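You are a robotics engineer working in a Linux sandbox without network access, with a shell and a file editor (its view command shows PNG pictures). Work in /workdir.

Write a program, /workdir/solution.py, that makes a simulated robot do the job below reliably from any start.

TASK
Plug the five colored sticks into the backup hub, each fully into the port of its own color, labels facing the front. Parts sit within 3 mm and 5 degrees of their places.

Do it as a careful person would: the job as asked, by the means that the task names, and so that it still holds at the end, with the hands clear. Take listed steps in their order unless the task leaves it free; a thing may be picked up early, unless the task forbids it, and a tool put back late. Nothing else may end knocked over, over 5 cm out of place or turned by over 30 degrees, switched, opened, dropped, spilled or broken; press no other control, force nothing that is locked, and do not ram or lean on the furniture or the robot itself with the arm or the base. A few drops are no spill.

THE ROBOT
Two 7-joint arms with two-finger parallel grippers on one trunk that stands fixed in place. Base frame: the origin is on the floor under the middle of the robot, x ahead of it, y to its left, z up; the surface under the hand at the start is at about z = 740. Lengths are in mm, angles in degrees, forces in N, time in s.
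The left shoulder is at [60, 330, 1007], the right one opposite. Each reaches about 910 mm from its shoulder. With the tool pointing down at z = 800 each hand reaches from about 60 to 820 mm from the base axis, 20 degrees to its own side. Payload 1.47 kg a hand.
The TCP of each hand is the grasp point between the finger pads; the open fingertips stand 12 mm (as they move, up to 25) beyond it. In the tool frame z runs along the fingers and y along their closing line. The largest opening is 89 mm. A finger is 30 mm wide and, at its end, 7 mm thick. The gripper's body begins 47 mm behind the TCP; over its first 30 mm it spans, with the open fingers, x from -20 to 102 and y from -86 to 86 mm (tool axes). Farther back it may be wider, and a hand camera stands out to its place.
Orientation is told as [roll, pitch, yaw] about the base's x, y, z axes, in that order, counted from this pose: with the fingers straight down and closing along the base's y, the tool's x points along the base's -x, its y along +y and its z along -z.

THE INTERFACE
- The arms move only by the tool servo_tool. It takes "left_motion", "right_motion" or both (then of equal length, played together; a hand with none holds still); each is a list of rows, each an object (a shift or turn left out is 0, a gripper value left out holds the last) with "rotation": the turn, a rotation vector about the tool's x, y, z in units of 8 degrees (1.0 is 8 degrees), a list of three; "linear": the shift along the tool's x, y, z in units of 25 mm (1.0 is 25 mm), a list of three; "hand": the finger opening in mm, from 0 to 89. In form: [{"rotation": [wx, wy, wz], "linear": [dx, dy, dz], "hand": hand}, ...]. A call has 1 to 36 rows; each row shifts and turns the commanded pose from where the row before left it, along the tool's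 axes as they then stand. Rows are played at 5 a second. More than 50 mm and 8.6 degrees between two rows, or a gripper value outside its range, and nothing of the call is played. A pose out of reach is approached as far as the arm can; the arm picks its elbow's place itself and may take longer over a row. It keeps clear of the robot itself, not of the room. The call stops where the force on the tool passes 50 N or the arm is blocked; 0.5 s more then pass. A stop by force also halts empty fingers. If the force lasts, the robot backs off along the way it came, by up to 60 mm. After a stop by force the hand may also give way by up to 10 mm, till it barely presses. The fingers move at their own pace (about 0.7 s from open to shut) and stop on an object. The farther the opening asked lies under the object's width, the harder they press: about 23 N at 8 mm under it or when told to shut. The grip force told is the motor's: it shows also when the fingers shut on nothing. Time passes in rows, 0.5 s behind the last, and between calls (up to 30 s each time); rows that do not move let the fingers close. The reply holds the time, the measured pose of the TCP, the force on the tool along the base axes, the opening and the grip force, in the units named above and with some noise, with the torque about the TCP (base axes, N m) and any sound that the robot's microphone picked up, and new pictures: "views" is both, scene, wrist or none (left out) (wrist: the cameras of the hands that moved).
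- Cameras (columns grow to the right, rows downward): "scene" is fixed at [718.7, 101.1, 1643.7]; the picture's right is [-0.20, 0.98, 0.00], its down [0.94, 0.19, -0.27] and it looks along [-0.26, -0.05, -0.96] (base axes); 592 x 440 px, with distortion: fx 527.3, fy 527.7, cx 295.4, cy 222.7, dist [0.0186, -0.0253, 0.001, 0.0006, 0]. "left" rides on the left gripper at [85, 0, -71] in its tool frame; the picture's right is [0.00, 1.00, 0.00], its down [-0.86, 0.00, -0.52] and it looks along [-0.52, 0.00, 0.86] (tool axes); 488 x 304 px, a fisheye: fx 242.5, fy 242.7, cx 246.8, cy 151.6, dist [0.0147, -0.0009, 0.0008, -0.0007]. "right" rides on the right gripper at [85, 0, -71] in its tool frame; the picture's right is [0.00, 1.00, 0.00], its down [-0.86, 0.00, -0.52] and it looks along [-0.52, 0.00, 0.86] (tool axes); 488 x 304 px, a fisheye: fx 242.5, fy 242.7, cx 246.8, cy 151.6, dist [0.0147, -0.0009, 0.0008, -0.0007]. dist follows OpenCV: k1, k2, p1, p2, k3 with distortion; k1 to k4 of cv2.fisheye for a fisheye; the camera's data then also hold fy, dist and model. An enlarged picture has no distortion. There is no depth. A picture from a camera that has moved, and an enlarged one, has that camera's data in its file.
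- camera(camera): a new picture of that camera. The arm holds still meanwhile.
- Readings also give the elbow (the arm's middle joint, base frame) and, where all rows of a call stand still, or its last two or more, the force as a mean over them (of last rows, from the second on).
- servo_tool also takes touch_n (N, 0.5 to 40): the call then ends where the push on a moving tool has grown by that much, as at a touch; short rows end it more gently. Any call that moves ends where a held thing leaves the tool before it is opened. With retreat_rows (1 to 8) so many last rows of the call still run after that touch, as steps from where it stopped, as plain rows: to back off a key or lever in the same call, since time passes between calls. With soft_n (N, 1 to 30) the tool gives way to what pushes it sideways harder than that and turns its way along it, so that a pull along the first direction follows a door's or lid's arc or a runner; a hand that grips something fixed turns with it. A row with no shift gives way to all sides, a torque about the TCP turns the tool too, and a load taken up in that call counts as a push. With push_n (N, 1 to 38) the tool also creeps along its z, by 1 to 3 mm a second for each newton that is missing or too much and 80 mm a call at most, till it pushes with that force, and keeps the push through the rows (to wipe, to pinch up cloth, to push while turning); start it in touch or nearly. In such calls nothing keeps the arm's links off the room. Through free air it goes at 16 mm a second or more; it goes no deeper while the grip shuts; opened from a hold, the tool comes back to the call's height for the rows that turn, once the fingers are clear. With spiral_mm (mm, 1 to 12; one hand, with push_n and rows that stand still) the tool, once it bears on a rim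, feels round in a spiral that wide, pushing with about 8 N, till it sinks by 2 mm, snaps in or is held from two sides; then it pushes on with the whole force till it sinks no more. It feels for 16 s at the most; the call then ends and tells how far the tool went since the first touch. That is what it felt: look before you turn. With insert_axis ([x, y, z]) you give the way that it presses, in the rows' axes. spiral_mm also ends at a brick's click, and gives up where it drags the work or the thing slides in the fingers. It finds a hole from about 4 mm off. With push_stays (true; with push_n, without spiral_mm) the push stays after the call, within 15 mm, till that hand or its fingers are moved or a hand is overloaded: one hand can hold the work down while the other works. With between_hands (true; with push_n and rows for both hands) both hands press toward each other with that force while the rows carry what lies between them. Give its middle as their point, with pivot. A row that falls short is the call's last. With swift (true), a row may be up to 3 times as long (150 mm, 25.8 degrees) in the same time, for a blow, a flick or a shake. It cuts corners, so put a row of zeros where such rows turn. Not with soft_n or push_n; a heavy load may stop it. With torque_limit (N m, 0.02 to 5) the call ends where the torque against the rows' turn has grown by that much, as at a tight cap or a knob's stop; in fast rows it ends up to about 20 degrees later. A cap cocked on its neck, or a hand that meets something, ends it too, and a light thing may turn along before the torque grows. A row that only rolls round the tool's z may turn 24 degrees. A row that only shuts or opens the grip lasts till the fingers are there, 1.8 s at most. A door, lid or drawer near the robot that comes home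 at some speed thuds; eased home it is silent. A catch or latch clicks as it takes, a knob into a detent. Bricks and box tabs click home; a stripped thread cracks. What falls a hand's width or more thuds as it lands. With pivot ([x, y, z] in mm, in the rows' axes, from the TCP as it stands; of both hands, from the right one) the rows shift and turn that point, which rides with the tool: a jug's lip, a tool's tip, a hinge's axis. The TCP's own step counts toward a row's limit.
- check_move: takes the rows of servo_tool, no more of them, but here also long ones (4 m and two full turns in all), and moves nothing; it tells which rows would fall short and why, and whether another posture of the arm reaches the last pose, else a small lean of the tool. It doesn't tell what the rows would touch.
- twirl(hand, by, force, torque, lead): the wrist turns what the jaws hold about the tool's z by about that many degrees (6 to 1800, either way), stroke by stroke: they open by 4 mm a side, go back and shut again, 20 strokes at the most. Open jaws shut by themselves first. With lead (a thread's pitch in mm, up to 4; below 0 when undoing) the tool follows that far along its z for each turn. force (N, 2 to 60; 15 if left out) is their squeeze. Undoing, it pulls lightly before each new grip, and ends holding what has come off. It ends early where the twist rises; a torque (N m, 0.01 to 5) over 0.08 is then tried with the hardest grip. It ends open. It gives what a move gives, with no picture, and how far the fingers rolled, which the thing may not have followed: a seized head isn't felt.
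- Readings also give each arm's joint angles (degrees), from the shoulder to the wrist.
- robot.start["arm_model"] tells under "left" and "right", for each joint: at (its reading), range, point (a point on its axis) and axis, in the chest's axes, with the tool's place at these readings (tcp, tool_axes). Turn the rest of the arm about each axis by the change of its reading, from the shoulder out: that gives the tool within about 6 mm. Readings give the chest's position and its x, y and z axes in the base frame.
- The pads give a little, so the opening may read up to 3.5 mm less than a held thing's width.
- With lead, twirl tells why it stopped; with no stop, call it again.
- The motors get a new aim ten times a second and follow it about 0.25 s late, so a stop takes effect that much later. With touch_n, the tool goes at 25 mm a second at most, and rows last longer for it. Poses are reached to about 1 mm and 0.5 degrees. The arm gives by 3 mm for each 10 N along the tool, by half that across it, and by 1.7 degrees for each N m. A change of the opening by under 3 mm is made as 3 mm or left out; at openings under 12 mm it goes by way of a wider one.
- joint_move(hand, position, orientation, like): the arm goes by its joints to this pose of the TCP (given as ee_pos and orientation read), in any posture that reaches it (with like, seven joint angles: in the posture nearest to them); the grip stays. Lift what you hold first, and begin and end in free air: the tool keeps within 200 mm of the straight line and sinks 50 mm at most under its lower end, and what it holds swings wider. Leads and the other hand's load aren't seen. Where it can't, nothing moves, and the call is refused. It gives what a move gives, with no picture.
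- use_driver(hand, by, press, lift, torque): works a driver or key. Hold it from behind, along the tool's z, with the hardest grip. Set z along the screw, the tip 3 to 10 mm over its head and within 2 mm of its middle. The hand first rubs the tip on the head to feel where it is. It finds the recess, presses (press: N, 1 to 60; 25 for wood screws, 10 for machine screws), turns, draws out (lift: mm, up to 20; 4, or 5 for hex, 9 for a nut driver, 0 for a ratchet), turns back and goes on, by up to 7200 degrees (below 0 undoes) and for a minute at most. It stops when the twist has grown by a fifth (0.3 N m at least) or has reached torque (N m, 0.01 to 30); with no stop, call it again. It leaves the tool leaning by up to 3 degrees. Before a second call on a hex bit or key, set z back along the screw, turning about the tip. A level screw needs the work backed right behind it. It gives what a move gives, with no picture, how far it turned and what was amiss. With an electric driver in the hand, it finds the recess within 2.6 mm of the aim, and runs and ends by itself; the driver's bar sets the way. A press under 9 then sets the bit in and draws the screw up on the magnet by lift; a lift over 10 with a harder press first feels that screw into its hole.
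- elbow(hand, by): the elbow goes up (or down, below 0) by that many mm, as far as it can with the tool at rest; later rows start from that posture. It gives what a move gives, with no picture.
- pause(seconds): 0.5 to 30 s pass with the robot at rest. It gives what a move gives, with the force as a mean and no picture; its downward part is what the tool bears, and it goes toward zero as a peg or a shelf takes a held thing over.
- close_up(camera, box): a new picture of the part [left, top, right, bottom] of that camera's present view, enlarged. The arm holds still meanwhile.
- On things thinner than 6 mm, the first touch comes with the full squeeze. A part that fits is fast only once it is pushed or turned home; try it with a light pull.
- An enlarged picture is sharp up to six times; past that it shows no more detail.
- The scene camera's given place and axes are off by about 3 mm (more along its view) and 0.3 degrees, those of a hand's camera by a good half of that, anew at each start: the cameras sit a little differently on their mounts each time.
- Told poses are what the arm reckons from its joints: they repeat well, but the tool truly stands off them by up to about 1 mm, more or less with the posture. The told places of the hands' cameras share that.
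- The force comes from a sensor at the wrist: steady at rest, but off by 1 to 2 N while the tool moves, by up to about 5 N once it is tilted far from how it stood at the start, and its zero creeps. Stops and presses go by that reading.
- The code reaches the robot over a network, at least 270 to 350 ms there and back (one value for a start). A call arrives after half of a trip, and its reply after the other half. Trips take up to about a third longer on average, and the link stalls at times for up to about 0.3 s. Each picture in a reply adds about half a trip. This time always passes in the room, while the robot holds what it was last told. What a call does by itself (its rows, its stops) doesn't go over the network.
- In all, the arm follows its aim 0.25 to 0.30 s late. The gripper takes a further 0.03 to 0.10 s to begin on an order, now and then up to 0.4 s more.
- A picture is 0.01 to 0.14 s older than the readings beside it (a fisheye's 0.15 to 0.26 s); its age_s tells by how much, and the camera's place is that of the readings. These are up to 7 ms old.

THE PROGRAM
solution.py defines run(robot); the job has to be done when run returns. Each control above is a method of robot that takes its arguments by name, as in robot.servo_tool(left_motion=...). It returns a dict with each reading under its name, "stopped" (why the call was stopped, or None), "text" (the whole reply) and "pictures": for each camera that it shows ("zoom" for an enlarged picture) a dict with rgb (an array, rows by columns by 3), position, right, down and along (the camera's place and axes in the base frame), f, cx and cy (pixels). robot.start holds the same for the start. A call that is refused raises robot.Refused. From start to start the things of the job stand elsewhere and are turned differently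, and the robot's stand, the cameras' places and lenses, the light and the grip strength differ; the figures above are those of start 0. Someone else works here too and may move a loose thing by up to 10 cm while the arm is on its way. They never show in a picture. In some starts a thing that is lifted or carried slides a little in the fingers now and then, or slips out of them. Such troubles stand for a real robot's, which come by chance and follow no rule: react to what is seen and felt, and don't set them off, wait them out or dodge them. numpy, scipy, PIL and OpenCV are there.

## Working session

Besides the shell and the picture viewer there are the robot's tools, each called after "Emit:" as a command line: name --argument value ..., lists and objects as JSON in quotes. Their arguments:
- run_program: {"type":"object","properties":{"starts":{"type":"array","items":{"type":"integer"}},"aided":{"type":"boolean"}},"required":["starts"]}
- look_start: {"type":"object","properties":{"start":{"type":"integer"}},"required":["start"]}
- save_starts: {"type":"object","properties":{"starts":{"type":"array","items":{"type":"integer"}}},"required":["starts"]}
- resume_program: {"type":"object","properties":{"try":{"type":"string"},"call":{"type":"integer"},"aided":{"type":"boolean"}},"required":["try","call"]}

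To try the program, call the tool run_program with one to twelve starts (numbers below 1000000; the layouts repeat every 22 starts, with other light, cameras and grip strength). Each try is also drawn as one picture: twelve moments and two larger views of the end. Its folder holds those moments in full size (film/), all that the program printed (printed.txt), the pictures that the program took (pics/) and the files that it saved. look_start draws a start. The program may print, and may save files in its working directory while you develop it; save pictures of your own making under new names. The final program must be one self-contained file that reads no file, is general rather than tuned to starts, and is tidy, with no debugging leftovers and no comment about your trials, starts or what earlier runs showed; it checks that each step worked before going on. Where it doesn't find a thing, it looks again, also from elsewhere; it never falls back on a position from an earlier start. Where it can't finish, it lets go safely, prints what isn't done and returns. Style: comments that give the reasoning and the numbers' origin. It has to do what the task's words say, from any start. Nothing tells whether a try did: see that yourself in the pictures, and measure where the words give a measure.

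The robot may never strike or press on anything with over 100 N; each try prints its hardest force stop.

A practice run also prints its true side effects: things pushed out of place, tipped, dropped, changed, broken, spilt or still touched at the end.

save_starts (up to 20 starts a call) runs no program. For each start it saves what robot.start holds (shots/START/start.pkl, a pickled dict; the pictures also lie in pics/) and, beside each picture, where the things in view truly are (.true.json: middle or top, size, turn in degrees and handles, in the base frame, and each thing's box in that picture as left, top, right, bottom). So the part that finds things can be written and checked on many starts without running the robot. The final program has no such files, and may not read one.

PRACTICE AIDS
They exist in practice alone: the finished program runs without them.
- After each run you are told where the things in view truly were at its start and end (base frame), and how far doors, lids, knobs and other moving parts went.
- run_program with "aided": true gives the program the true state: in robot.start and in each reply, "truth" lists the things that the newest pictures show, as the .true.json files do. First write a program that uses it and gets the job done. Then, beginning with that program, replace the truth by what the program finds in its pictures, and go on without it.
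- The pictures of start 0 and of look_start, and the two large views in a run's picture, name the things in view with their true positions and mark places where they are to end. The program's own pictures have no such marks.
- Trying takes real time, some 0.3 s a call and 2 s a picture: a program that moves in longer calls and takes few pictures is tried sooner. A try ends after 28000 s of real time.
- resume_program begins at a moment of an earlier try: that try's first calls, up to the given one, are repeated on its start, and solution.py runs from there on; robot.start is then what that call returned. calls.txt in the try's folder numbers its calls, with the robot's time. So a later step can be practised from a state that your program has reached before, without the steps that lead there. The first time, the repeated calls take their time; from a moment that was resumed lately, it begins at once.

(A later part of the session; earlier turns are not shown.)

```bash
cd /workdir/dev; cat p2_stick.py
```

```text
# ---------------------------------------------------------------------------------------
# Finding a stick, however it stands or lies
# ---------------------------------------------------------------------------------------
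def tint(rgb, color):
    """0 to 1: how much pixels look like that color's plastic.

    The plastic's saturation is over 0.5, in glare about 0.25.
    """
    hue, pale = COLORS[color]
    r, g, b = np.moveaxis(rgb, -1, 0)
    chroma = (r - (g + b) / 2 + 0.866j * (g - b)) / (np.maximum(np.maximum(r, g), b) + 8.0)
    chroma = chroma * np.exp(-1j * np.radians(hue))
    return np.clip((chroma.real - 1.1 * np.abs(chroma.imag) - pale) / (0.1 + pale), 0.0, 1.0)


ON_PLUG, ON_BODY, ON_PAPER = range(3)
Edges = namedtuple("Edges", "point way first_face second_face out radius kind")


def edge_model():
    """Points along the stick's edges, in its frame.

    An edge shows where just one of its two faces is turned to the camera; a paper's edge
    has one face only. `out` points away from the plastic.
    """
    def spread(half):
        count = max(3, round(half / 2))
        return (np.arange(count) + 0.5) / count * 2 - 1

    rows = []
    parts = ((0 * Z, BODY, ROUNDING, ON_BODY), (TIP + Z * PLUG[2], PLUG, 0 * Z, ON_PLUG))
    for (middle, half, radii, kind), i, a, b in product(parts, range(3), (-1, 1), (-1, 1)):
        way, first, second = np.roll(np.eye(3), -i, axis=0) * [[1], [a], [b]]
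        core = half - radii[i]
        for t in spread(core[i]):
            point = middle + (way * t + first + second) * core
            if kind == ON_BODY or point[2] < -BODY[2] - 1:
                rows.append((point, way, first, second, first + second, radii[i], kind))
    for middle, half, face in (LABEL, STRIP):
        for (i, j), side in product(permutations(np.flatnonzero(half)), (-1, 1)):
            way, outward = np.eye(3)[i], side * np.eye(3)[j]
            rows += [(middle + (way * t + outward) * half, way, face, 0 * Z, -outward, 0, ON_PAPER)
                     for t in spread(half[i])]
    return Edges(*(np.array(column, float) for column in zip(*rows)))


ALL_EDGES = edge_model()
# Along and about which of its own axes a fit may move the stick.
ANY_WAY, SHIFT_ONLY, SLIDE_ONLY = (1, 1, 1, 1, 1, 1), (1, 1, 1, 0, 0, 0), (0, 0, 1, 0, 0, 0)
# The edges that run from one broad face to the other.
CROSS_EDGES = Edges(*(column[ALL_EDGES.way[:, 1] != 0] for column in ALL_EDGES))


def first_guesses():
    """Axes from which a fit will reach any pose: upright, leaning and lying, flat or on edge."""
    guesses = [turn(Z * yaw) for yaw in (0, 45, 90, 135)]
    for tilt, yaws in ((45, range(0, 360, 45)), (90, range(0, 180, 30))):
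        guesses += [turn(Z * yaw) @ turn(X * tilt) @ turn(Z * roll)
                    for yaw in yaws for roll in (0, 90)]
    return guesses


def levelled(stick):
    """The nearest pose in which the stick rests on a face or stands."""
    up = stick.R[:, np.argmax(np.abs(stick.R[2]))]
    up = up * np.sign(up[2])
    return Pose(stick.p, turn(unit(np.cross(up, Z)) * angle_between(up, Z)) @ stick.R)


class Sighting:
    """Pictures of the stick of one color, and the things that may hide parts of it."""

    def __init__(self, views, color, blockers, edges=ALL_EDGES):
        self.views, self.color, self.blockers, self.edges = views, color, blockers, edges

    def profiles(self, view, stick, offsets):
        """Places, normals and kinds of the edge points in sight, and the colors across them."""
        edges = self.edges
        rays = unit(stick.local(view.eye) - edges.point)
        a, b = np.sum(rays * edges.first_face, axis=1), np.sum(rays * edges.second_face, axis=1)
        normals = unit(np.cross(edges.way, rays))
        normals *= np.sign(np.sum(normals * edges.out, axis=1))[:, None]
        points = stick.at(edges.point + normals * edges.radius[:, None])
        seen = np.where(edges.kind == ON_PAPER, a > 0.3, (a > 0) != (b > 0))
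        seen &= (edges.kind != ON_PLUG) | ~hidden(view.eye, points, [Box(stick, BODY)])
        # An edge that rests on something must not count as hidden by it.
        seen[seen] = view.sees((points + 2.0 * rays @ stick.R.T)[seen], self.blockers)
        points, ways, normals = points[seen], edges.way[seen] @ stick.R.T, normals[seen] @ stick.R.T
        lines = points[:, None] + offsets[:, None] * normals[:, None]
        colors = np.mean([view.colors(lines + t * ways[:, None]) for t in (-0.7, 0, 0.7)], axis=0)
        return points, normals, edges.kind[seen], colors

    def find_edges(self, stick, reach):
        """Places, normals and kinds, how far off the best edge within reach lies, and its worth."""
        steps = np.arange(-10, 11)
        step = reach / 10
        side = int(np.ceil(max(1.6, reach / 3) / step))     # samples that tell each side's tint
        offsets = step * np.arange(-10 - side, 11 + side)
        points, normals, kinds, colors = (np.concatenate(parts) for parts in zip(
            *(self.profiles(view, stick, offsets) for view in self.views)))
        at = steps + 10 + side
        root = np.sqrt(colors + 4.0)
        before, slope, after = (norm(root[:, k + 1] - root[:, k - 1]) / (2 * min(step, 0.25))
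                                for k in (at - 1, at, at + 1))
        sums = np.pad(np.cumsum(tint(colors, self.color), axis=1), ((0, 0), (1, 0))) / side
        drop = (sums[:, at] - sums[:, at - side]) - (sums[:, at + side + 1] - sums[:, at + 1])
        # Glare and mirrored wood can grey the plastic, so a plain edge still counts for a little.
        worth = np.where(kinds[:, None] == ON_PLUG, 0.25, 0.2 + 0.8 * np.clip(drop, -0.25, 1.0))
        worth *= slope / (slope + 2.0) * (slope >= np.maximum(before, after))
        best = np.argmax(worth * np.exp(-(steps / 10) ** 2), axis=1)
        a, b, c, worth = (m[np.arange(len(best)), best] for m in (before, slope, after, worth))
        share = np.clip(0.5 * (a - c) / np.minimum(a - 2 * b + c, -1e-6), -0.5, 0.5)
        return points, normals, kinds, (steps[best] + share) * step, worth

    def fit(self, stick, reaches, body_only=False, free=ANY_WAY):
        """Move the model till its edges lie on the pictures', searching ever less widely."""
        for reach in reaches:
            points, normals, kinds, offsets, worth = self.find_edges(stick, reach)
            if body_only:
                worth = worth * (kinds == ON_BODY)
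            # A turn is measured by how far it moves a point 15 mm from the middle.
            normals = normals @ stick.R
            rows = np.hstack([normals, np.cross(stick.local(points), normals) / 15.0]) * free
            change = np.zeros(6)
            for scale in (1.0, 0.4, 0.2):
                weights = worth / (1 + ((rows @ change - offsets) / (scale * reach)) ** 2)
                change = np.linalg.solve(rows.T @ (rows * weights[:, None]) + 0.05 * np.eye(6),
                                         rows.T @ (weights * offsets))
            stick = stick * Pose(change[:3], turn(np.degrees(change[3:] / 15.0)))
        return stick

    def support(self, stick, slack):
        """For each edge point in sight, 0 to 1: whether an edge lies within `slack` of it."""
        _, _, kinds, offsets, worth = self.find_edges(stick, 3 * slack)
        enough = np.where(kinds == ON_PLUG, 0.2, 0.45)
        return np.clip(worth / enough, 0.0, 1.0) * np.exp(-(offsets / slack) ** 2)

    def score(self, stick, slack):
        """An edge that should show and doesn't counts against a pose."""
        return np.sum(self.support(stick, slack) - 0.3)

    def best_flip(self, stick, slack):
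        """The body looks the same turned by halves; label, strip and plug tell which way it is."""
        flips = [Pose(stick.p, stick.R * signs)
                 for signs in ((1, 1, 1), (-1, -1, 1), (1, -1, -1), (-1, 1, -1))]
        return max(flips, key=lambda flip: self.score(flip, slack))

    def polish(self, stick):
        return self.best_flip(self.fit(self.best_flip(stick, 1.2), (3, 2, 1.5, 1)), 0.6)

    def refine(self, stick):
        """The pose to a fraction of a millimetre, from one that is a few off."""
        # Label, strip and the body's rounded end give parallel edges a few millimetres apart, on
        # which a single fit may catch: start from several places and keep the best.
        shifts = [sign * axis for axis in (1.5 * X, 2.0 * Y, 4.0 * Z) for sign in (-1, 1)]
        starts = [self.fit(stick, (5, 3, 2), body_only=True)]
        starts += [self.fit(stick.shifted(stick.R @ shift), (4, 3), free=SHIFT_ONLY)
                   for shift in shifts]
        return max(map(self.polish, starts), key=lambda fit: self.score(fit, 0.6))

    def certain(self, stick):
        """Any dark line can lend the model edges; only the stick has its color inside them."""
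        _, _, kinds, offsets, worth = self.find_edges(stick, 1.5)
        colored = (kinds != ON_PLUG) & (worth > 0.25) & (np.abs(offsets) < 1.0)
        if len(kinds): dbg('    certain', self.color, len(kinds), 'sup %.2f col %.2f' % (self.support(stick, 0.6).mean(), colored.mean()), 'flips', [round(self.score(Pose(stick.p, stick.R * s), 0.6)) for s in ((1, 1, 1), (-1, -1, 1), (1, -1, -1), (-1, 1, -1))])  #D
        return len(kinds) >= 45 and colored.mean() > 0.2 and self.support(stick, 0.6).mean() > 0.4

    def recognize(self, places, solids):
        """The likeliest pose near any of the places, with no idea of the stick's turn."""
        def best(sticks, slack, count):
            def rated(stick):
                # A stick is not inside the table, the hub or the rack; a tag looks as if it were.
                middles = stick.at(np.vstack([np.diag(BODY), -np.diag(BODY)]))
                sunk = -min(box_distance(box, middles).min() for box in solids)
                return self.score(stick, slack) - 10.0 * max(0.0, sunk - 2.0 - slack)
            return sorted(sticks, key=rated, reverse=True)[:count]

        found = []
        for place in places:
            rough = best([self.fit(Pose(place, axes), (12, 8, 6, 4), body_only=True)
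                          for axes in first_guesses()], 1.2, 4)
            # The label's edge can pass for the body's end, and dark sides leave the roll in doubt.
            rough += [self.fit(levelled(stick).shifted(stick.R[:, 2] * by), (6, 4, 3), True)
                      for stick in rough for by in (-13.0, 0.0, 13.0)]
            found += [self.polish(self.fit(stick, (5, 3, 2), True)) for stick in best(rough, 1.2, 6)]
        return self.refine(best(found, 0.6, 1)[0])

    def tinted_places(self, middle, reach, count):
        """Places where the most room has the stick's color from all sides, best first."""
        if len(self.views) < 2:
            return []
        step = 4.0
        points = np.stack([plane_grid(level_pose(*middle[:2], z, 0.0), (reach, reach), step)
                           for z in np.arange(TABLE_Z + 3, HUB_Z + 60, step)])
        tints = np.array([[tint(view.colors(layer), self.color) for layer in points]
                          for view in self.views])
        some = tints.max(axis=0) > 0.3
        seen = np.array([view.sees(points[some], self.blockers) for view in self.views])
        volume = np.zeros(some.shape)
        volume[some] = ((tints[:, some] * seen).sum(axis=0) / np.maximum(seen.sum(axis=0), 2)) ** 3
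        density = gaussian_filter(volume, 8.0 / step, mode="constant")
        places = []
        while len(places) < count and density.max() > 0.008:
            # The label parts the color in two; the middle of both parts is the stick's.
            near = norm(points - points[np.unravel_index(np.argmax(density), density.shape)]) < 42
            places.append(np.average(points[near], axis=0, weights=volume[near] + 1e-9))
            density[near] = 0.0
        return places


def slide_in_fingers(view, color, stick):
    """How far a stick held by its faces has slid from where it should be; None if unclear.

    The camera looks in between the pads. They mirror the stick's color, so only its ends and
    the ends of its strip are used. They tell a slide; a stick that has turned fits none.
    """
    sighting = Sighting([view], color, [], CROSS_EDGES)
    guess = max((stick.shifted(-stick.R[:, 2] * slide) for slide in np.arange(-6.0, 29.0, 0.5)),
                key=lambda guess: sighting.score(guess, 0.8))
    slid = sighting.fit(guess, (1.2, 1.0), free=SLIDE_ONLY)
    support = sighting.support(slid, 0.8)
    dbg('    fingers', color, 'slid %.1f' % -stick.local(slid.p)[2], 'n', len(support), 'mean %.2f' % support.mean())  #D
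    return -stick.local(slid.p)[2] if len(support) and support.mean() > 0.3 else None
```

```bash
cd /workdir/dev; cat p3_arm.py p4_plan.py
```

```text
# ---------------------------------------------------------------------------------------
# One arm with its gripper and camera
# ---------------------------------------------------------------------------------------
DOWN = np.diag([-1.0, 1.0, -1.0])       # the tool's axes at orientation [0, 0, 0]
STILL = {"linear": [0.0, 0.0, 0.0], "rotation": [0.0, 0.0, 0.0]}
ROW_MM, ROW_DEGREES, ROWS_PER_CALL = 25.0, 8.0, 36
WIDE = 89.0

# From the arm's model: the wrist's axis lies 247 mm behind the TCP and 76 mm aside, and
# upper arm and forearm together span 649 mm. The rest is kept as a margin.
WRIST_BEHIND, WRIST_ASIDE, SPAN = 247.0, 76.0, 634.0
# With the camera ahead, these joint angles leave every joint near the middle of its range.
# The last joint goes to 175, and the arm's own bearing takes up to about 60 of that.
EASY_JOINTS, TWIST = [0.0, -26.0, 0.0, 136.0, 0.0, 70.0, 0.0], 105.0


class Mishap(Exception):
    """A step's check failed."""


def require(condition, otherwise):
    if not condition:
        raise Mishap(otherwise)


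def tool_axes(yaw, lean=0.0):
    """Fingers down, the camera toward the heading `yaw`, the fingers leaning that way too."""
    return turn(Z * (yaw + 180.0)) @ turn(Y * lean) @ DOWN


def backed(tcp, by):
    return tcp.shifted(-tcp.R[:, 2] * by)


def fingertips(opening):
    """How far the tips stand beyond the TCP: the links swing them from 12 to 25 as they shut."""
    return 25.0 - 13.0 * (opening / WIDE) ** 2.5


def gripper_boxes(tcp, opening):
    """The gripper as boxes: housing, wrist and camera; pads, their backing bars and links."""
    tip, inner = fingertips(opening), opening / 2
    boxes = [box_in(tcp, [0, 0, -72], [26, 54, 27]), box_in(tcp, [-5, 0, -165], [52, 56, 85]),
             box_in(tcp, [88, 0, -82], [20, 20, 24])]
    for side in (-1, 1):
        boxes += [box_in(tcp, [0, side * (inner + 3.5), tip - 20], [15, 3.5, 20]),
                  box_in(tcp, [0, side * (inner + 10.5), tip - 24], [8.5, 3.5, 17]),
                  box_in(tcp, [0, side * (inner + 13), tip - 47], [15, 12, 8]),
                  box_in(tcp, [0, side * (inner + 27), tip - 66], [15, 25, 13])]
    return boxes


class Arm:
    def __init__(self, robot, side):
        self.robot, self.side = robot, side
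        self.sign = 1.0 if side == "left" else -1.0
        self.shoulder = np.array([60.0, 330.0 * self.sign, 1007.0])
        # Off to its own side and high: out of the scene camera's and the other arm's way.
        self.parking = Pose(np.array([400.0, self.shoulder[1], 1000.0]), tool_axes(0.0))
        self.held = None        # the pose of the stick in the tool's frame
        self.snapped = False    # whether a plug was heard to snap in since the last grip
        self.read(robot.start)
        self.aim = self.tcp     # the commanded pose, from which the next row starts
        self.lens = robot.start["pictures"][side]
        # The place told with a picture is off in a way that doesn't turn with the hand, which no
        # mounting explains. So the camera is reckoned from the tool, and its mounting is measured.
        self.camera = self.tcp.inverse() * told_camera(self.lens)

    def read(self, reply):
        told = {key[len(self.side) + 1:]: value for key, value in reply.items()
                if key.startswith(self.side + "_")}
        axes = Rotation.from_euler("xyz", told["orientation"], degrees=True).as_matrix() @ DOWN
        self.tcp = Pose(np.array(told["ee_pos"], float), axes)
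        self.opening, self.upward_force = told["opening"], told["ft_force"][2]
        # The arm picks its elbow's place itself, and work near the trunk drives it outward. From
        # there the shoulder's first joint runs into its end on the way across the table.
        self.wound_up = abs(told["joint angles"][2]) > 50.0
        self.cut_short = bool(reply["stopped"]) or "out of reach" in reply["text"]
        self.snapped |= "snap" in reply["text"]
        self.force = np.array(told["ft_force"], float); self.joints = told["joint angles"]  #D
        if self.cut_short and 'as much as was asked' not in reply['text']: dbg('    STOP', self.side, self.tcp.p, self.opening, [l[:150] for l in reply['text'].split('\n') if 'stopped' in l or 'reach' in l])  #D

    def span(self, tcp):
        """How far shoulder and wrist would be apart with the tool there."""
        z = tcp.R[:, 2]
        reach = tcp.p - WRIST_BEHIND * z - self.shoulder
        return np.hypot(reach @ z, norm(reach - (reach @ z) * z) - WRIST_ASIDE)

    def reaches(self, *poses):
        return all(self.span(tcp) <= SPAN and angle_between(tcp.R[:, 2], -Z) <= 62.0
                   and abs(turn_between(tool_axes(0.0), tcp.R)[2]) <= TWIST for tcp in poses)

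    def boxes(self, tcp=None):
        """The hand and what it holds, as they stand or with the tool at `tcp`."""
        tcp = tcp or self.tcp
        load = [] if self.held is None else stick_boxes(tcp * self.held)
        return gripper_boxes(tcp, self.opening) + load

    # ---- moving

    def play(self, rows, **options):
        """Play rows; True if they ran through."""
        for first in range(0, len(rows), ROWS_PER_CALL):
            motion = {self.side + "_motion": rows[first:first + ROWS_PER_CALL]}
            self.read(self.robot.servo_tool(**motion, **options))
            if self.cut_short:
                self.aim = self.tcp
                return False
        return True

    def move(self, *goals, step=40.0, **options):
        """Go in straight lines through the goals, `step` mm a row; True if nothing stopped it."""
        rows = []
        for start, goal in zip((self.aim, *goals), goals):
            rotation = turn_between(start.R, goal.R)
            count = int(np.ceil(max(norm(goal.p - start.p) / step, norm(rotation) / ROW_DEGREES)))
            for k in range(count):
                shift = (goal.p - start.p) @ between(start, goal, k / count).R
                rows.append({"linear": (shift / count / ROW_MM).tolist(),
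                             "rotation": (rotation / count / ROW_DEGREES).tolist()})
        # Two still rows let the arm settle, for the reading and for a picture that may follow.
        if not self.play(rows + [STILL] * 2, **options):
            return False
        # Poses are missed by up to 2 mm. More than that is left over from a push or a stop.
        self.aim = goals[-1] if norm(self.tcp.p - goals[-1].p) < 3.0 else self.tcp
        if self.aim is self.tcp: dbg('    short', self.side, apart(self.tcp, goals[-1]))  #D
        return True

    def travel(self, goal, obstacles):
        """Go straight if the way is clear, else up, across and down, as low as can be."""
        def room(tcp):
            return clearance(self.boxes(tcp), obstacles)

        def clear(path):
            for a, b in zip(path, path[1:]):
                count = int(max(np.divide(apart(a, b), (10.0, 5.0)))) + 1
                if any(room(between(a, b, (k + 1) / count)) < margin for k in range(count)):
                    return False
            return True

        start = self.aim
        margin = min(12.0, room(start), room(goal)) - 1.0
        top = max(start.p[2], goal.p[2])
        for height in (None, top, top + 20.0, top + 45.0, top + 80.0, top + 120.0):
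            path = [tcp.shifted(Z * ((height or tcp.p[2]) - tcp.p[2])) for tcp in (start, goal)]
            if apart(start, goal)[1] > 125.0:
                # The short way round could run into the last joint's limit.
                path.insert(1, Pose((path[0].p + path[1].p) / 2, tool_axes(0.0, 12.0)))
            if clear([start, *path, goal]):
                break
        else: dbg('    NO CLEAR PATH', start.p, goal.p, margin)  #D
        # A stick is carried at 125 mm/s, an empty hand goes at 200.
        free = self.move(*path, goal, step=40.0 if self.held is None else 25.0)
        if free and self.aim is not goal:
            free = self.move(goal, step=10.0)
        self.check_load()
        require(free and max(apart(self.tcp, goal)) < 5.0,
                f"the {self.side} hand did not get to its place")

    def home_in(self, goal):
        """Take out the millimetre by which a pose is missed. Returns the shift that does it."""
        error = goal.p - self.tcp.p
        if norm(error) > 0.4:
            self.move(self.aim.shifted(error))
        return self.aim.p - goal.p

    def press(self, force, **options):
        """Push straight down for a second, in which the force builds up; then take the push off."""
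        up = Z @ self.tcp.R
        self.play([STILL] * 5, push_n=force, insert_axis=(-up).tolist(), **options)
        dbg('    pressed', force, self.tcp.p, self.force, self.snapped)  #D
        # The push leaves the commanded pose about 0.7 mm deeper for each newton. A little less
        # than that is taken back, so that the hand never pulls.
        for _ in range(2):
            if self.upward_force > 3.0:
                self.play([dict(STILL, linear=(up * 0.55 * self.upward_force / ROW_MM).tolist())])
        self.aim = self.tcp

    def set_opening(self, opening):
        if abs(opening - self.opening) > 1.0:
            self.play([dict(STILL, hand=float(opening))])

    def holds(self):
        # No way across a stick's body is under 12 mm, and the pads give by 3.5 at most.
        return self.held is not None and self.opening > 8.0

    def check_load(self):
        require(self.held is None or self.holds(), "it slipped out of the fingers")

    def swing_to_parking(self):
        """Go by the joints, which also unwinds them; from free air only."""
        angles = Rotation.from_matrix(self.parking.R @ DOWN).as_euler("xyz", degrees=True)
        try:
            self.read(self.robot.joint_move(hand=self.side, position=self.parking.p.tolist(),
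                                            orientation=angles.tolist(), like=EASY_JOINTS))
            self.aim = self.tcp
        except self.robot.Refused:
            self.move(self.parking)

    def parked(self):
        return max(apart(self.tcp, self.parking)) < 10.0

    # ---- looking

    def view_of(self, picture):
        return View(picture, self.tcp * self.camera, gripper_boxes(self.tcp, self.opening))

    def view(self):
        return self.view_of(self.robot.camera(camera=self.side)["pictures"][self.side])

    def expected_view(self, tcp):
        """The camera as it would stand with the tool there, for planning."""
        return View(self.lens, tcp * self.camera, self.boxes(tcp))

    def close_up(self, point, radius):
        """An enlarged picture of what lies within `radius` of the point."""
        view = self.expected_view(self.tcp)
        size = np.array(view.rgb.shape[1::-1])
        # Past six times a picture gains nothing.
        half = np.clip(view.picture["f"] * radius / norm(point - view.eye), size[0] / 12, 120)
        middle = np.clip(view.project(point), half, size - half)
        box = [int(round(v)) for v in (*(middle - half), *(middle + half))]
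        return self.view_of(self.robot.close_up(camera=self.side, box=box)["pictures"]["zoom"])

    def lookouts(self, target):
        """Tool poses from which the camera sees a place from up to four sides.

        At 30 degrees from above, the plastic keeps its color; from straight above it glares.
        With the camera 235 mm over the table the fingers pass over all that stands there.
        """
        poses = []
        for slants in np.array([(0, -30), (30, 0), (0, 30), (-28, 0)]):
            for share, extra in product((1.0, 0.7, 0.4), (12.0, 20.0, 27.0)):
                eye = np.append(target[:2], TABLE_Z + 235.0)
                eye[:2] -= (eye[2] - target[2]) * np.tan(np.radians(slants * share))
                axes = tool_axes(0.0, slants[0] * share + extra)
                tcp = Pose(eye - axes @ self.camera.p, axes)
                if self.reaches(tcp):
                    poses.append(tcp)
                    break
        if len(poses) < 3:
            # Far out, look from nearer by, with the hand leaning more.
            for side in (-70.0, 70.0):
                axes = tool_axes(0.0, 50.0)
                eye = np.array([target[0] - 170.0, target[1] + side, TABLE_Z + 245.0])
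                poses.append(Pose(eye - axes @ self.camera.p, axes))
        return [tcp for tcp in poses if self.reaches(tcp)]


# ---------------------------------------------------------------------------------------
# Choosing a grip
# ---------------------------------------------------------------------------------------
# The tool's pose in the stick's frame, the stick's width between the pads, the opening on the
# way in, and a cost: how much less sure this grip is than the best.
Grip = namedtuple("Grip", "tcp width opening cost")
APPROACH = 45.0     # from this far back the open fingers go in straight; they are 40 long
MARGIN = 2.0        # pictures place a stick to about 0.7 mm, and the arm is off by about 1


def top_grips():
    """Grips by the broad faces from the top end: the ones with which a stick is plugged in.

    At a height of 16 the pads hold the upper 31 mm and leave the lower end in the camera's
    sight. The higher ones leave room for the other hand. Leaning lengthens the arm's reach.
    """
    return [Grip(Pose(Z * height, tool_axes(yaw, lean)), 2 * BODY[1], 2 * BODY[1] + 10.0,
                 abs(lean - 6.0) * (1.0 if lean >= 0 else 1.5) + 3.0 * (height - 16.0))
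            for yaw, lean, height in product((0, 180), range(-18, 43, 6), (16.0, 22.0, 26.0, 30.0))]


def side_grips():
    """All other grips by the faces or the edges that get enough of the body between the pads."""
    grips = []
    for axis, angle, sign in product((0, 1), range(0, 360, 15), (-1, 1)):
        closing, width = np.eye(3)[axis] * sign, 2 * BODY[axis]
        along = turn(closing * angle) @ Z
        axes = np.column_stack([np.cross(closing, along), closing, along])
        face = np.array(list(product(np.linspace(-0.95, 0.95, 14), repeat=2)))
        face = (np.insert(face, axis, 0.0, axis=1) * BODY) @ axes
        area = 4 * np.prod(np.delete(BODY, axis))
        for deep, aside in product((10, 7, 3, 0, -4, -9, -14), (0, -7, 7, -14, 14, -19, 19)):
            touched = area * np.mean((face[:, 2] < deep) & (np.abs(face[:, 0] - aside) < 15.0))
            if touched >= 110.0:    # square millimetres: a fifth of a narrow face
                tcp = Pose(axes @ [aside, 0.0, deep - fingertips(width)], axes)
                cost = 25.0 * max(0.0, 1.0 - touched / 260.0) + 0.2 * abs(aside)
                grips += [Grip(tcp, width, width + 10.0, cost),
                          Grip(tcp, width, width + 6.0, cost + 25.0)]
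    return grips


def end_grips():
    """Grips by the two ends, for a stick that lies between the hub and the rack.

    The pads may stand askew to it and hold it by two corners: that holds while the line between
    these corners is within the pads' friction, for which 22 degrees is a safe figure.
    """
    grips = []
    for wide, side, skew, lean, sign in product((0, 1), (-1, 1), range(-36, 37, 6),
                                                range(-45, 46, 15), (-1, 1)):
        across, down = np.eye(3)[wide], np.eye(3)[1 - wide] * side
        closing = turn(down * skew) @ Z
        along = turn(closing * lean) @ down
        # The body's corners are rounded: they stand about a millimetre farther in.
        corner = across * np.sign(closing @ across)
        top, tip = Z * BODY[2] + corner * (BODY[wide] - 1.0), TIP - corner * PLUG[wide]
        if angle_between(top - tip, closing) > 22.0 or (lean and abs(skew) > 12):
            continue
        width = (top - tip) @ closing
        axes = np.column_stack([np.cross(closing * sign, along), closing * sign, along])
        # The pads are 30 wide; each corner stays 3 inside them.
        play = 12.0 - abs((top - tip) @ axes[:, 0]) / 2
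        for deep, aside, spare in product((6, 3), (0.0, -play, play), (10.0, 6.0)):
            tcp = Pose((top + tip) / 2 + axes @ [aside, 0.0, deep - fingertips(width)], axes)
            cost = 40.0 + 0.4 * abs(skew) + 0.5 * abs(aside) + 4.0 * (10.0 - spare) - deep
            grips.append(Grip(tcp, width, width + spare, cost))
    return grips


TOP_GRIPS, SIDE_GRIPS, END_GRIPS = top_grips(), side_grips(), end_grips()


def can_take(arm, stick, grip, obstacles, margin=MARGIN):
    """Whether the arm reaches the grip, and the hand has room to go in open and to shut."""
    tcp = stick * grip.tcp
    if not arm.reaches(tcp, tcp.shifted(Z * 40.0), backed(tcp, APPROACH)):
        return False
    stages = [(tcp, grip.width)] + [(backed(tcp, by), grip.opening) for by in (0, 12, 28, APPROACH)]
    return all(clearance(gripper_boxes(*stage), obstacles) >= margin for stage in stages)


def by_cost(arms, stick, grips):
    """Pairs of arm and grip that come from above, the surest first."""
    def cost(pair):
        arm, grip = pair
        tcp = stick * grip.tcp
        return (grip.cost + 0.4 * angle_between(tcp.R[:, 2], -Z)
                + 0.4 * max(0.0, arm.span(tcp) - 590.0) + 3.0 * arm.parked())
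    from_above = [grip for grip in grips if stick.R[2] @ grip.tcp.R[:, 2] < -0.55]
    return sorted(product(arms, from_above), key=cost)


def meeting_pose(giver, grip, place):
    """The stick's pose for passing it on: both hands lean alike, each from its own side."""
    wrist = -grip.tcp.R[:, 2]
    up, across = unit(wrist + Z), unit(wrist - Z) * giver.sign
    return Pose(place, np.array([np.cross(across, up), across, up]))


def plan_direct(arms, stick, home, obstacles):
    """An arm and a grip that do for both taking the stick and plugging it in, or None."""
    for arm, grip in by_cost(arms, stick, TOP_GRIPS):
        if can_take(arm, home, grip, obstacles) and can_take(arm, stick, grip, obstacles):
            return arm, grip
    return None


def plan_taking_over(taker, stick, home, giver_boxes, obstacles):
    """The grip for taking the stick from the other hand and plugging it in, or None."""
    for grip in sorted(TOP_GRIPS, key=lambda grip: grip.cost):
        if can_take(taker, stick, grip, giver_boxes) and can_take(taker, home, grip, obstacles):
            return grip
    return None


def plan_passing(arms, stick, home, place, obstacles):
    """For a fallen stick: an arm and a grip by the lower end that leave the top to the other."""
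    # Pads that reach past the body's middle leave the other hand too little to hold.
    low = [grip for grip in SIDE_GRIPS
           if -0.3 < grip.tcp.R[2, 2] < 0.6 and grip.tcp.at(Z * 20.0)[2] < -10.0]
    for giver, grip in by_cost(arms, stick, low):
        meeting = meeting_pose(giver, grip, place)
        if can_take(giver, meeting, grip, obstacles) and can_take(giver, stick, grip, obstacles):
            taker = next(arm for arm in arms if arm is not giver)
            # Two arms differ by more than one arm errs: keep 1.5 mm more.
            boxes = [Box(box.pose, box.half + 1.5)
                     for box in gripper_boxes(meeting * grip.tcp, grip.width)]
            if plan_taking_over(taker, meeting, home, boxes, obstacles):
                return giver, grip
    return None


def plan_lifting(arms, stick, obstacles):
    """Any arm and grip that get the stick out of where it is, if need be with less room."""
    pairs = by_cost(arms, stick, SIDE_GRIPS + END_GRIPS)
    return next(((arm, grip) for margin in (MARGIN, MARGIN / 2) for arm, grip in pairs
                 if can_take(arm, stick, grip, obstacles, margin)), None)
```

```bash
cd /workdir/dev; sed -n 1,420p p5_job.py
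```

```text
# ---------------------------------------------------------------------------------------
# What stands where
# ---------------------------------------------------------------------------------------
# Size, print, and the share of that print which meets an edge in a true match. The scene camera
# resolves half of the hub's print and most of the rack's outline.
BLOCKS = {"hub": (HUB_SIZE, HUB_PRINT, 0.33), "rack": (RACK_SIZE, RACK_PRINT, 0.6)}
IN_MOUTH = 3.2      # a port's chamfer is 1.5 deep; deeper than twice that, the plug is in


def standing_in(block, place, yaw):
    """The pose of a stick that sits fully in a slot or port."""
    return block * Pose(place - TIP - Z * HOME_DEPTH, turn(Z * yaw))


def find_block(view, name):
    """The frame on the top of the hub or the rack, from a picture of the whole table; or None."""
    size, pattern, enough = BLOCKS[name]
    table = level_pose(620.0, 0.0, TABLE_Z + size[2], 0.0)     # the middle of the arms' reach
    for swing in (12.0, 180.0):
        top, score = find_print(view, pattern, table, (280, 340), swing)
        dbg('  block', name, top.p, round(heading(top.R[:, 0]), 1), round(score, 2))  #D
        if score > enough:
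            return top
    return None


def tag_points(hub, tag):
    return plane_grid(Pose(hub.at(tag + Z), hub.R), np.array(TAG_SIZE) / 2 - 2, 2.0).reshape(-1, 3)


def tints_seen(views, color, points, blockers):
    """The tint at each of the points, once for each view that sees it."""
    return np.concatenate([tint(view.colors(points), color)[view.sees(points, blockers)]
                           for view in views])


def assign_colors(views, places):
    """Give each color the place (points, blockers) that shows it best: color, number, tint."""
    table = np.array([[np.append(tints_seen(views, color, *place), 0.0).mean() for place in places]
                      for color in COLORS])
    rows, numbers = linear_sum_assignment(table, maximize=True)
    dbg('  assign', numbers, table[rows, numbers], np.sort(table.ravel())[-6].round(2))  #D
    return list(zip(COLORS, numbers, table[rows, numbers]))


class Table:
    """All that is known of the things on the table."""

    def __init__(self):
        self.tops = {}          # "hub", "rack": the frame on its top
        self.ports = {}         # color: the number of its port
        self.other_slots = list(range(len(SLOTS)))      # these may hold sticks that aren't ours
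        self.sticks = {}        # color: where that stick is, or was last
        self.lost = set(COLORS)     # colors that have to be looked for

    @property
    def hub(self):
        return self.tops["hub"]

    @property
    def rack(self):
        return self.tops["rack"]

    def set_top(self, name, top):
        """Note a new pose of the hub or the rack; what stands in it or lies on it goes along."""
        old = self.tops.get(name, top)
        for color, stick in self.sticks.items():
            if np.all(np.abs(old.local(stick.p)[:2]) < BLOCKS[name][0][:2] / 2):
                self.sticks[color] = top * old.inverse() * stick
        self.tops[name] = top

    def set_stick(self, color, stick):
        # What stands or lies nearer to level than the pictures can tell is level.
        self.sticks[color] = levelled(stick) if apart(stick, levelled(stick))[1] < 2.0 else stick
        self.lost.discard(color)

    def blocks(self):
        return [block_under(top, BLOCKS[name][0]) for name, top in self.tops.items()]

    def standing(self, but=None):
        """The boxes of all the sticks but one."""
        sticks = [stick for color, stick in self.sticks.items()
                  if color != but and color not in self.lost]
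        if "rack" in self.tops:
            sticks += [standing_in(self.rack, SLOTS[slot], 0.0) for slot in self.other_slots]
        return [box for stick in sticks for box in stick_boxes(stick)]

    def obstacles(self, but=None):
        return [TABLE] + self.blocks() + self.standing(but)

    def free_place(self):
        """A place on the bare table, near enough for both hands to reach it with ease."""
        places = [level_pose(x, y, TABLE_Z, 0.0) for x, y in product((390, 330, 450), (0, -90, 90))]
        things = self.blocks() + self.standing()
        return max(places, key=lambda place: clearance([Box(place, np.full(3, 35.0))], things)).p

    def meeting_place(self):
        # Just high enough for a leaning hand's housing and camera to clear the table.
        return self.free_place() + Z * 85.0

    def home(self, color):
        """The stick's pose at the end: in its port, the label toward the hub's front."""
        return standing_in(self.hub, PORTS[self.ports[color]], -90.0)

    def stands_out(self, color):
        """How far the stick is short of home; None unless it is in its port, the right way round."""
        if color in self.lost:
            return None
        home, stick = self.home(color), self.sticks[color]
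        x, y, z = home.local(stick.p)
        # A stick that stands this low is in a port, and the next one is 44 mm away.
        fits = np.hypot(x, y) < 10.0 and z < HOME_DEPTH - IN_MOUTH and apart(home, stick)[1] < 5.0
        return z if fits else None

    def seated(self, color):
        # Short of the snap a stick stands 4.5 mm out; the pictures tell its height to about 1.
        out = self.stands_out(color)
        return out is not None and out < 2.3

    def read_tags(self, views):
        found = assign_colors(views, [(tag_points(self.hub, tag), []) for tag in TAGS])
        # With four colors plain, the fifth port is the one left over.
        require(sum(share > 0.15 for _, _, share in found) >= 4, "the tags could not be read")
        self.ports = {color: port for color, port, _ in found}

    def read_rack(self, views):
        """Tell which stick stands in which slot, and which way its label faces."""
        rack, score = max((find_print(view, RACK_PRINT, self.rack, (12, 12), 2.5) for view in views),
                          key=lambda result: result[1])
        dbg('  rack', rack.p, round(heading(rack.R[:, 0]), 1), round(score, 2), 'from', self.rack.p)  #D
        require(score > 0.5, "the rack is not where it was")
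        self.set_top("rack", rack)
        bodies = [Box(standing_in(rack, slot, 0.0), BODY) for slot in SLOTS]
        upper_half = np.array(list(product((-7, 0, 7), (-4, 4), (8, 15, 21))), float)
        places = [(body.pose.at(upper_half), bodies[:slot] + bodies[slot + 1:])
                  for slot, body in enumerate(bodies)]
        for color, slot, _ in assign_colors(views, places):
            sighting = Sighting(views, color, self.blocks() + places[slot][1])
            ways = [sighting.fit(standing_in(rack, SLOTS[slot], yaw), (4, 3), free=SHIFT_ONLY)
                    for yaw in (0.0, 180.0)]
            self.set_stick(color, max(ways, key=lambda way: sighting.score(way, 1.2)))
            self.other_slots.remove(slot)


# ---------------------------------------------------------------------------------------
# The job
# ---------------------------------------------------------------------------------------
ROUNDS, STEPS_PER_ROUND = 3, 8      # a fallen stick takes up to three steps, if none goes amiss
# A port takes the plug's first half at about 8 N and snaps at about 15. The hub lies loose and
# the pads slip at about 30 N, so the push grows only till the snap is heard.
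TOUCH_N, FEEL_N, PUSHES_N = 5.0, 10.0, (20.0, 25.0, 30.0)
CARRY = 30.0        # the plug's height over the hub on its way there: as far as a stick can slide
THICK = 2 * BODY[1]


class Job:
    def __init__(self, robot):
        self.robot = robot
        self.arms = [Arm(robot, "left"), Arm(robot, "right")]
        self.table = Table()
        self.dbg_start = self.arms[0].tcp  #D
        self.scene_errors = {}      # "hub", "rack": what corrects the scene camera's pose of it

    def other(self, arm):
        return self.arms[1 - self.arms.index(arm)]

    def around(self, arm, but=None):
        """All that an arm has to keep clear of."""
        other = self.other(arm)
        return self.table.obstacles(but) + gripper_boxes(other.tcp, other.opening)

    def park(self, arm, color=None):
        if not arm.parked():
            arm.travel(arm.parking, self.around(arm, color))

    def use(self, arm):
        """Get the other arm out of the way, and this one into a good posture."""
        self.park(self.other(arm))
        for each in self.arms:
            if each.wound_up and each.held is None:
                self.park(each)
                each.swing_to_parking()
        return arm

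    def nearest_arm(self, place):
        return self.use(min(self.arms, key=lambda arm: norm(arm.shoulder - place)))

    # ---- looking

    def look_round(self, arm, place, radius=None):
        """Pictures of a place from several sides; enlarged, if a radius is given."""
        views = []
        for tcp in arm.lookouts(place):
            arm.travel(tcp, self.around(arm))
            views.append(arm.close_up(place, radius) if radius else arm.view())
        return views

    def locate_blocks(self, color=None):
        """Find the hub and the rack with the scene camera, or else with a hand's.

        Returns the scene camera's own findings.
        """
        for arm in self.arms:
            self.park(arm, color)
        picture = self.robot.camera(camera="scene")["pictures"]["scene"]
        in_scene = {}
        for name in BLOCKS:
            top = find_block(View(picture, told_camera(picture)), name)
            if top is not None:
                in_scene[name] = top
                top = self.scene_errors.get(name, level_pose(0, 0, 0, 0)) * top
            for arm, x in product(self.arms, (420.0, 540.0)):
                if top is None and arm.held is None:
                    lookout = Pose(np.array([x, 110.0 * arm.sign, 960.0]), tool_axes(0.0, 30.0))
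                    arm.travel(lookout, self.around(arm))
                    top = find_block(arm.view(), name)
                    self.park(arm)
            require(top is not None, f"the {name} was not found")
            # Within the scene camera's error it has not moved, and the closer look still holds.
            distance, angle = apart(top, self.table.tops.get(name, top))
            if name not in self.table.tops or distance > 6.0 or angle > 2.0:
                self.table.set_top(name, top)
            dbg('   located', name, round(distance, 1), round(angle, 1))  #D
        return in_scene

    def calibrate(self, arm):
        """Measure the hand camera's mounting, and the hub, on the hub's print. Returns the views."""
        sightings = []
        for yaw, lean in ((-90, 0), (0, 0), (90, 0), (-45, 15), (45, 15)):
            # The fingertips stay 15 mm over any stick in the rack.
            tcp = Pose(self.table.hub.at([8.0, 0.0, 75.0]), tool_axes(yaw, lean))
            if len(sightings) < 3 and arm.reaches(tcp):
                arm.travel(tcp, self.around(arm))
                view = arm.view()
                hub, _ = find_print(view, HUB_PRINT, self.table.hub, (20, 20), 5.0)
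                marks = hub_marks(view, hub, 3.5, [])
                dbg('  cal', arm.side, yaw, hub.p, len(marks))  #D
                if len(marks) >= 3:
                    sightings.append((view, marks))
        require(len(sightings) >= 2, f"the {arm.side} camera did not find the hub's print")
        mount, hub, error = fit_mount(sightings, self.table.hub)
        dbg('  mount', arm.side, mount.p, turn_between(np.eye(3), mount.R), hub.p, round(heading(hub.R[:, 0]), 2), round(error, 2))  #D
        require(error < 0.5, f"the {arm.side} camera's views of the hub disagree")
        arm.camera *= mount
        self.table.set_top("hub", hub)
        return [View(view.picture, view.pose * mount, view.blockers) for view, _ in sightings]

    def survey(self):
        """Learn the table: hub, rack, the cameras' mountings, the tags and the slots."""
        table = self.table = Table()
        for arm in self.arms:
            arm.swing_to_parking()
            arm.set_opening(THICK + 10.0)
        in_scene, hub_views, rack_views = self.locate_blocks(), [], []
        for arm in self.arms:
            hub_views += self.calibrate(self.use(arm))
            near_half = min((table.rack.at([0.0, y, 25.0]) for y in (-65.0, 65.0)),
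                            key=lambda place: norm(place - arm.shoulder))
            rack_views += self.look_round(arm, near_half)
        table.read_rack(rack_views)
        table.read_tags(hub_views)
        self.scene_errors = {name: table.tops[name] * top.inverse() for name, top in in_scene.items()}

    def search(self, color):
        """Find a stick that is not where it was: near its last place first, then all over."""
        table = self.table
        self.locate_blocks()
        spots = [table.sticks[color].p] if color in table.sticks else []
        middle = (table.hub.p + table.rack.p) / 2
        spots += [middle + [x, y, 0.0] for x, y in product((0, -190, 150), (0, -190, 190))]
        for spot in spots:
            spot = np.append(spot[:2], RACK_Z)
            views = self.look_round(self.nearest_arm(spot), spot)
            places = Sighting(views, color, table.obstacles()).tinted_places(spot, 200.0, 3)
            dbg('  search', color, spot, len(views), [p.round() for p in places])  #D
            if any(self.identify(color, place) for place in places):
                return
        raise Mishap("it was not found")

    def identify(self, color, place):
        """Look closely at a place; True if the stick is there."""
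        views = self.look_round(self.nearest_arm(place), place, 60.0)
        sighting = Sighting(views, color, self.table.obstacles(color))
        places = sighting.tinted_places(place, 45.0, 2)
        if places:
            stick = sighting.recognize(places, [TABLE] + self.table.blocks())
            dbg('  identify', color, place.round(), len(views), stick.at([0, 0, -6]), stick.R[2], 'truth', self.robot.true(color))  #D
            if sighting.certain(stick):
                self.table.set_stick(color, stick)
        return color not in self.table.lost

    def inspect(self, arm, color, tcp):
        """Measure the stick from two poses just short of a grip, to either side of it.

        The arm stands much as it will for the grip, so its own errors drop out.
        """
        obstacles, stick, views = self.around(arm, color), self.table.sticks[color], []
        for back in (70.0, 100.0):
            poses = [backed(tcp, back).shifted(tcp.R[:, 1] * by) for by in range(-66, 67, 22)]
            poses = [pose for pose in poses
                     if arm.reaches(pose) and clearance(arm.boxes(pose), obstacles) > 10.0]
            if len(poses) >= 3:
                break
        require(len(poses) >= 2, "there is no room to look at it")
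        for pose in sorted((poses[0], poses[-1]), key=lambda pose: norm(pose.p - arm.tcp.p)):
            arm.travel(pose, obstacles + stick_boxes(stick))
            views.append(arm.close_up(stick.p, 45.0))
        sighting = Sighting(views, color, obstacles)
        fit = sighting.refine(stick)
        dbg('  inspect', arm.side, color, fit.at([0, 0, -6]), 'd', fit.p - stick.p, turn_between(stick.R, fit.R), 'truth', self.robot.true(color))  #D
        if not sighting.certain(fit):
            fit = sighting.recognize([stick.p], [TABLE] + self.table.blocks())
            require(sighting.certain(fit), "it is not where it was")
        self.table.set_stick(color, fit)

    def look_over(self):
        """Check that what was plugged in still sits home."""
        table = self.table
        self.locate_blocks()
        views = []
        for y in (-55.0, 55.0):
            place = table.hub.at([PORTS[0, 0], y, 20.0])
            views.append(self.look_round(self.nearest_arm(place), place, 80.0))
        for color in filter(table.seated, COLORS):
            near = views[int(PORTS[table.ports[color], 1] > 0)]
            sighting = Sighting(near, color, table.obstacles(color))
            table.set_stick(color, sighting.refine(table.home(color)))
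            dbg('  over', color, table.home(color).local(table.sticks[color].p))  #D
            if not (sighting.certain(table.sticks[color]) and table.seated(color)):
                table.lost.add(color)

    # ---- handling a stick

    def grip(self, arm, color, grip):
        """Go in along the fingers and shut them on the stick."""
        tcp = self.table.sticks[color] * grip.tcp
        start = backed(tcp, APPROACH)
        arm.set_opening(grip.opening)
        arm.travel(start, self.around(arm))
        trim = arm.home_in(start)
        require(arm.move(tcp.shifted(trim), step=5.0, touch_n=8.0), "the fingers met something")
        arm.set_opening(0.0)
        dbg('  grip', arm.side, 'err', tcp.local(arm.tcp.p), 'trim', trim, 'opening', arm.opening, round(grip.width, 1), arm.force)  #D
        require(-3.5 < arm.opening - grip.width < 2.5, "the fingers did not shut on it")
        # The pads bring the stick to their middle and square it; along them it stays as it was.
        off = tcp.inverse() * arm.tcp
        along_pads = Pose(off.p * [1, 0, 1], turn(Y * turn_between(np.eye(3), off.R)))
        arm.held, arm.snapped = (grip.tcp * along_pads).inverse(), False

    def lift(self, arm):
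        # Over the depth of a slot it goes gently, in case the stick is caught.
        free = arm.move(arm.aim.shifted(Z * 14.0), step=5.0, touch_n=15.0)
        arm.check_load()
        require(free, "it is caught")
        arm.move(arm.aim.shifted(Z * 26.0), step=15.0)
        arm.check_load()

    def release(self, arm):
        arm.set_opening(min(max(arm.opening, THICK) + 10.0, WIDE))
        arm.held = None
        arm.move(backed(arm.aim, APPROACH), step=15.0)

    def lay_down(self, arm, color):
        """Put what the hand holds on the bare table. It may roll over there, so it counts as lost."""
        self.table.lost.add(color)
        # The fingertips stop just over the table, if the stick (57 long) hasn't touched before.
        lowest = Pose(self.table.free_place() + Z * (fingertips(arm.opening) + 1.5), tool_axes(0.0))
        arm.travel(lowest.shifted(Z * 75.0), self.around(arm))
        arm.move(lowest, step=4.0, touch_n=4.0)
        self.table.sticks[color] = arm.tcp * arm.held
        self.release(arm)

    def pass_on(self, giver, color, grip):
        """Hand the stick over. Returns the arm that now holds it by its top."""
        table, taker = self.table, self.other(giver)
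        meeting = meeting_pose(giver, grip, table.meeting_place())
        giver.travel(meeting * giver.held.inverse(), self.around(giver, color))
        table.set_stick(color, giver.tcp * giver.held)

        def top_grip():
            top = plan_taking_over(taker, table.sticks[color], table.home(color),
                                   gripper_boxes(giver.tcp, giver.opening), table.obstacles(color))
            require(top is not None, "the other hand can't get at it")
            return top
        self.inspect(taker, color, table.sticks[color] * top_grip().tcp)
        dbg('  taking', top_grip().tcp.p, top_grip().tcp.R[:, 2])  #D
        self.grip(taker, color, top_grip())
        self.release(giver)
        self.park(giver, color)
        return taker

    def check_fingers(self, arm, color):
        """Measure the stick's place between the pads, where it may have slid."""
        arm.check_load()
        expected = arm.tcp * arm.held
        view = arm.close_up(expected.at(-Z * 4.0), 34.0)
        slide = slide_in_fingers(View(view.picture, view.pose), color, expected)
        # The picture tells a slide to about a millimetre. Where it tells none, the touch will.
        if slide is not None and abs(slide) > 1.5:
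            arm.held *= Pose(-Z * slide, np.eye(3))

    def over_port(self, arm, color, height):
        """The tool's pose with the plug's tip that high over its port."""
        return self.table.home(color).shifted(Z * (HOME_DEPTH + height)) * arm.held.inverse()

    def sight_port(self, arm, color):
        """Bring the stick near its port and measure the hub anew from there; True if seen."""
        table, obstacles = self.table, self.around(arm, color)
        port, tag = PORTS[table.ports[color]], TAGS[table.ports[color]]
        blockers, hover = table.standing(color), self.over_port(arm, color, CARRY)

        def marks_seen(tcp):
            view = arm.expected_view(tcp)
            return sum(sees_mark(view, table.hub, middle, size, blockers)
                       for middle, size in ((port, PORT_SIZE), (tag, TAG_SIZE)))
        # Straight over the port, the hand or the next stick may hide it: then step back or aside.
        away = -unit(hover.R[:, 0] * [1, 1, 0])
        poses = [hover.shifted(away * back + table.hub.R[:, 0] * front + Z * up)
```

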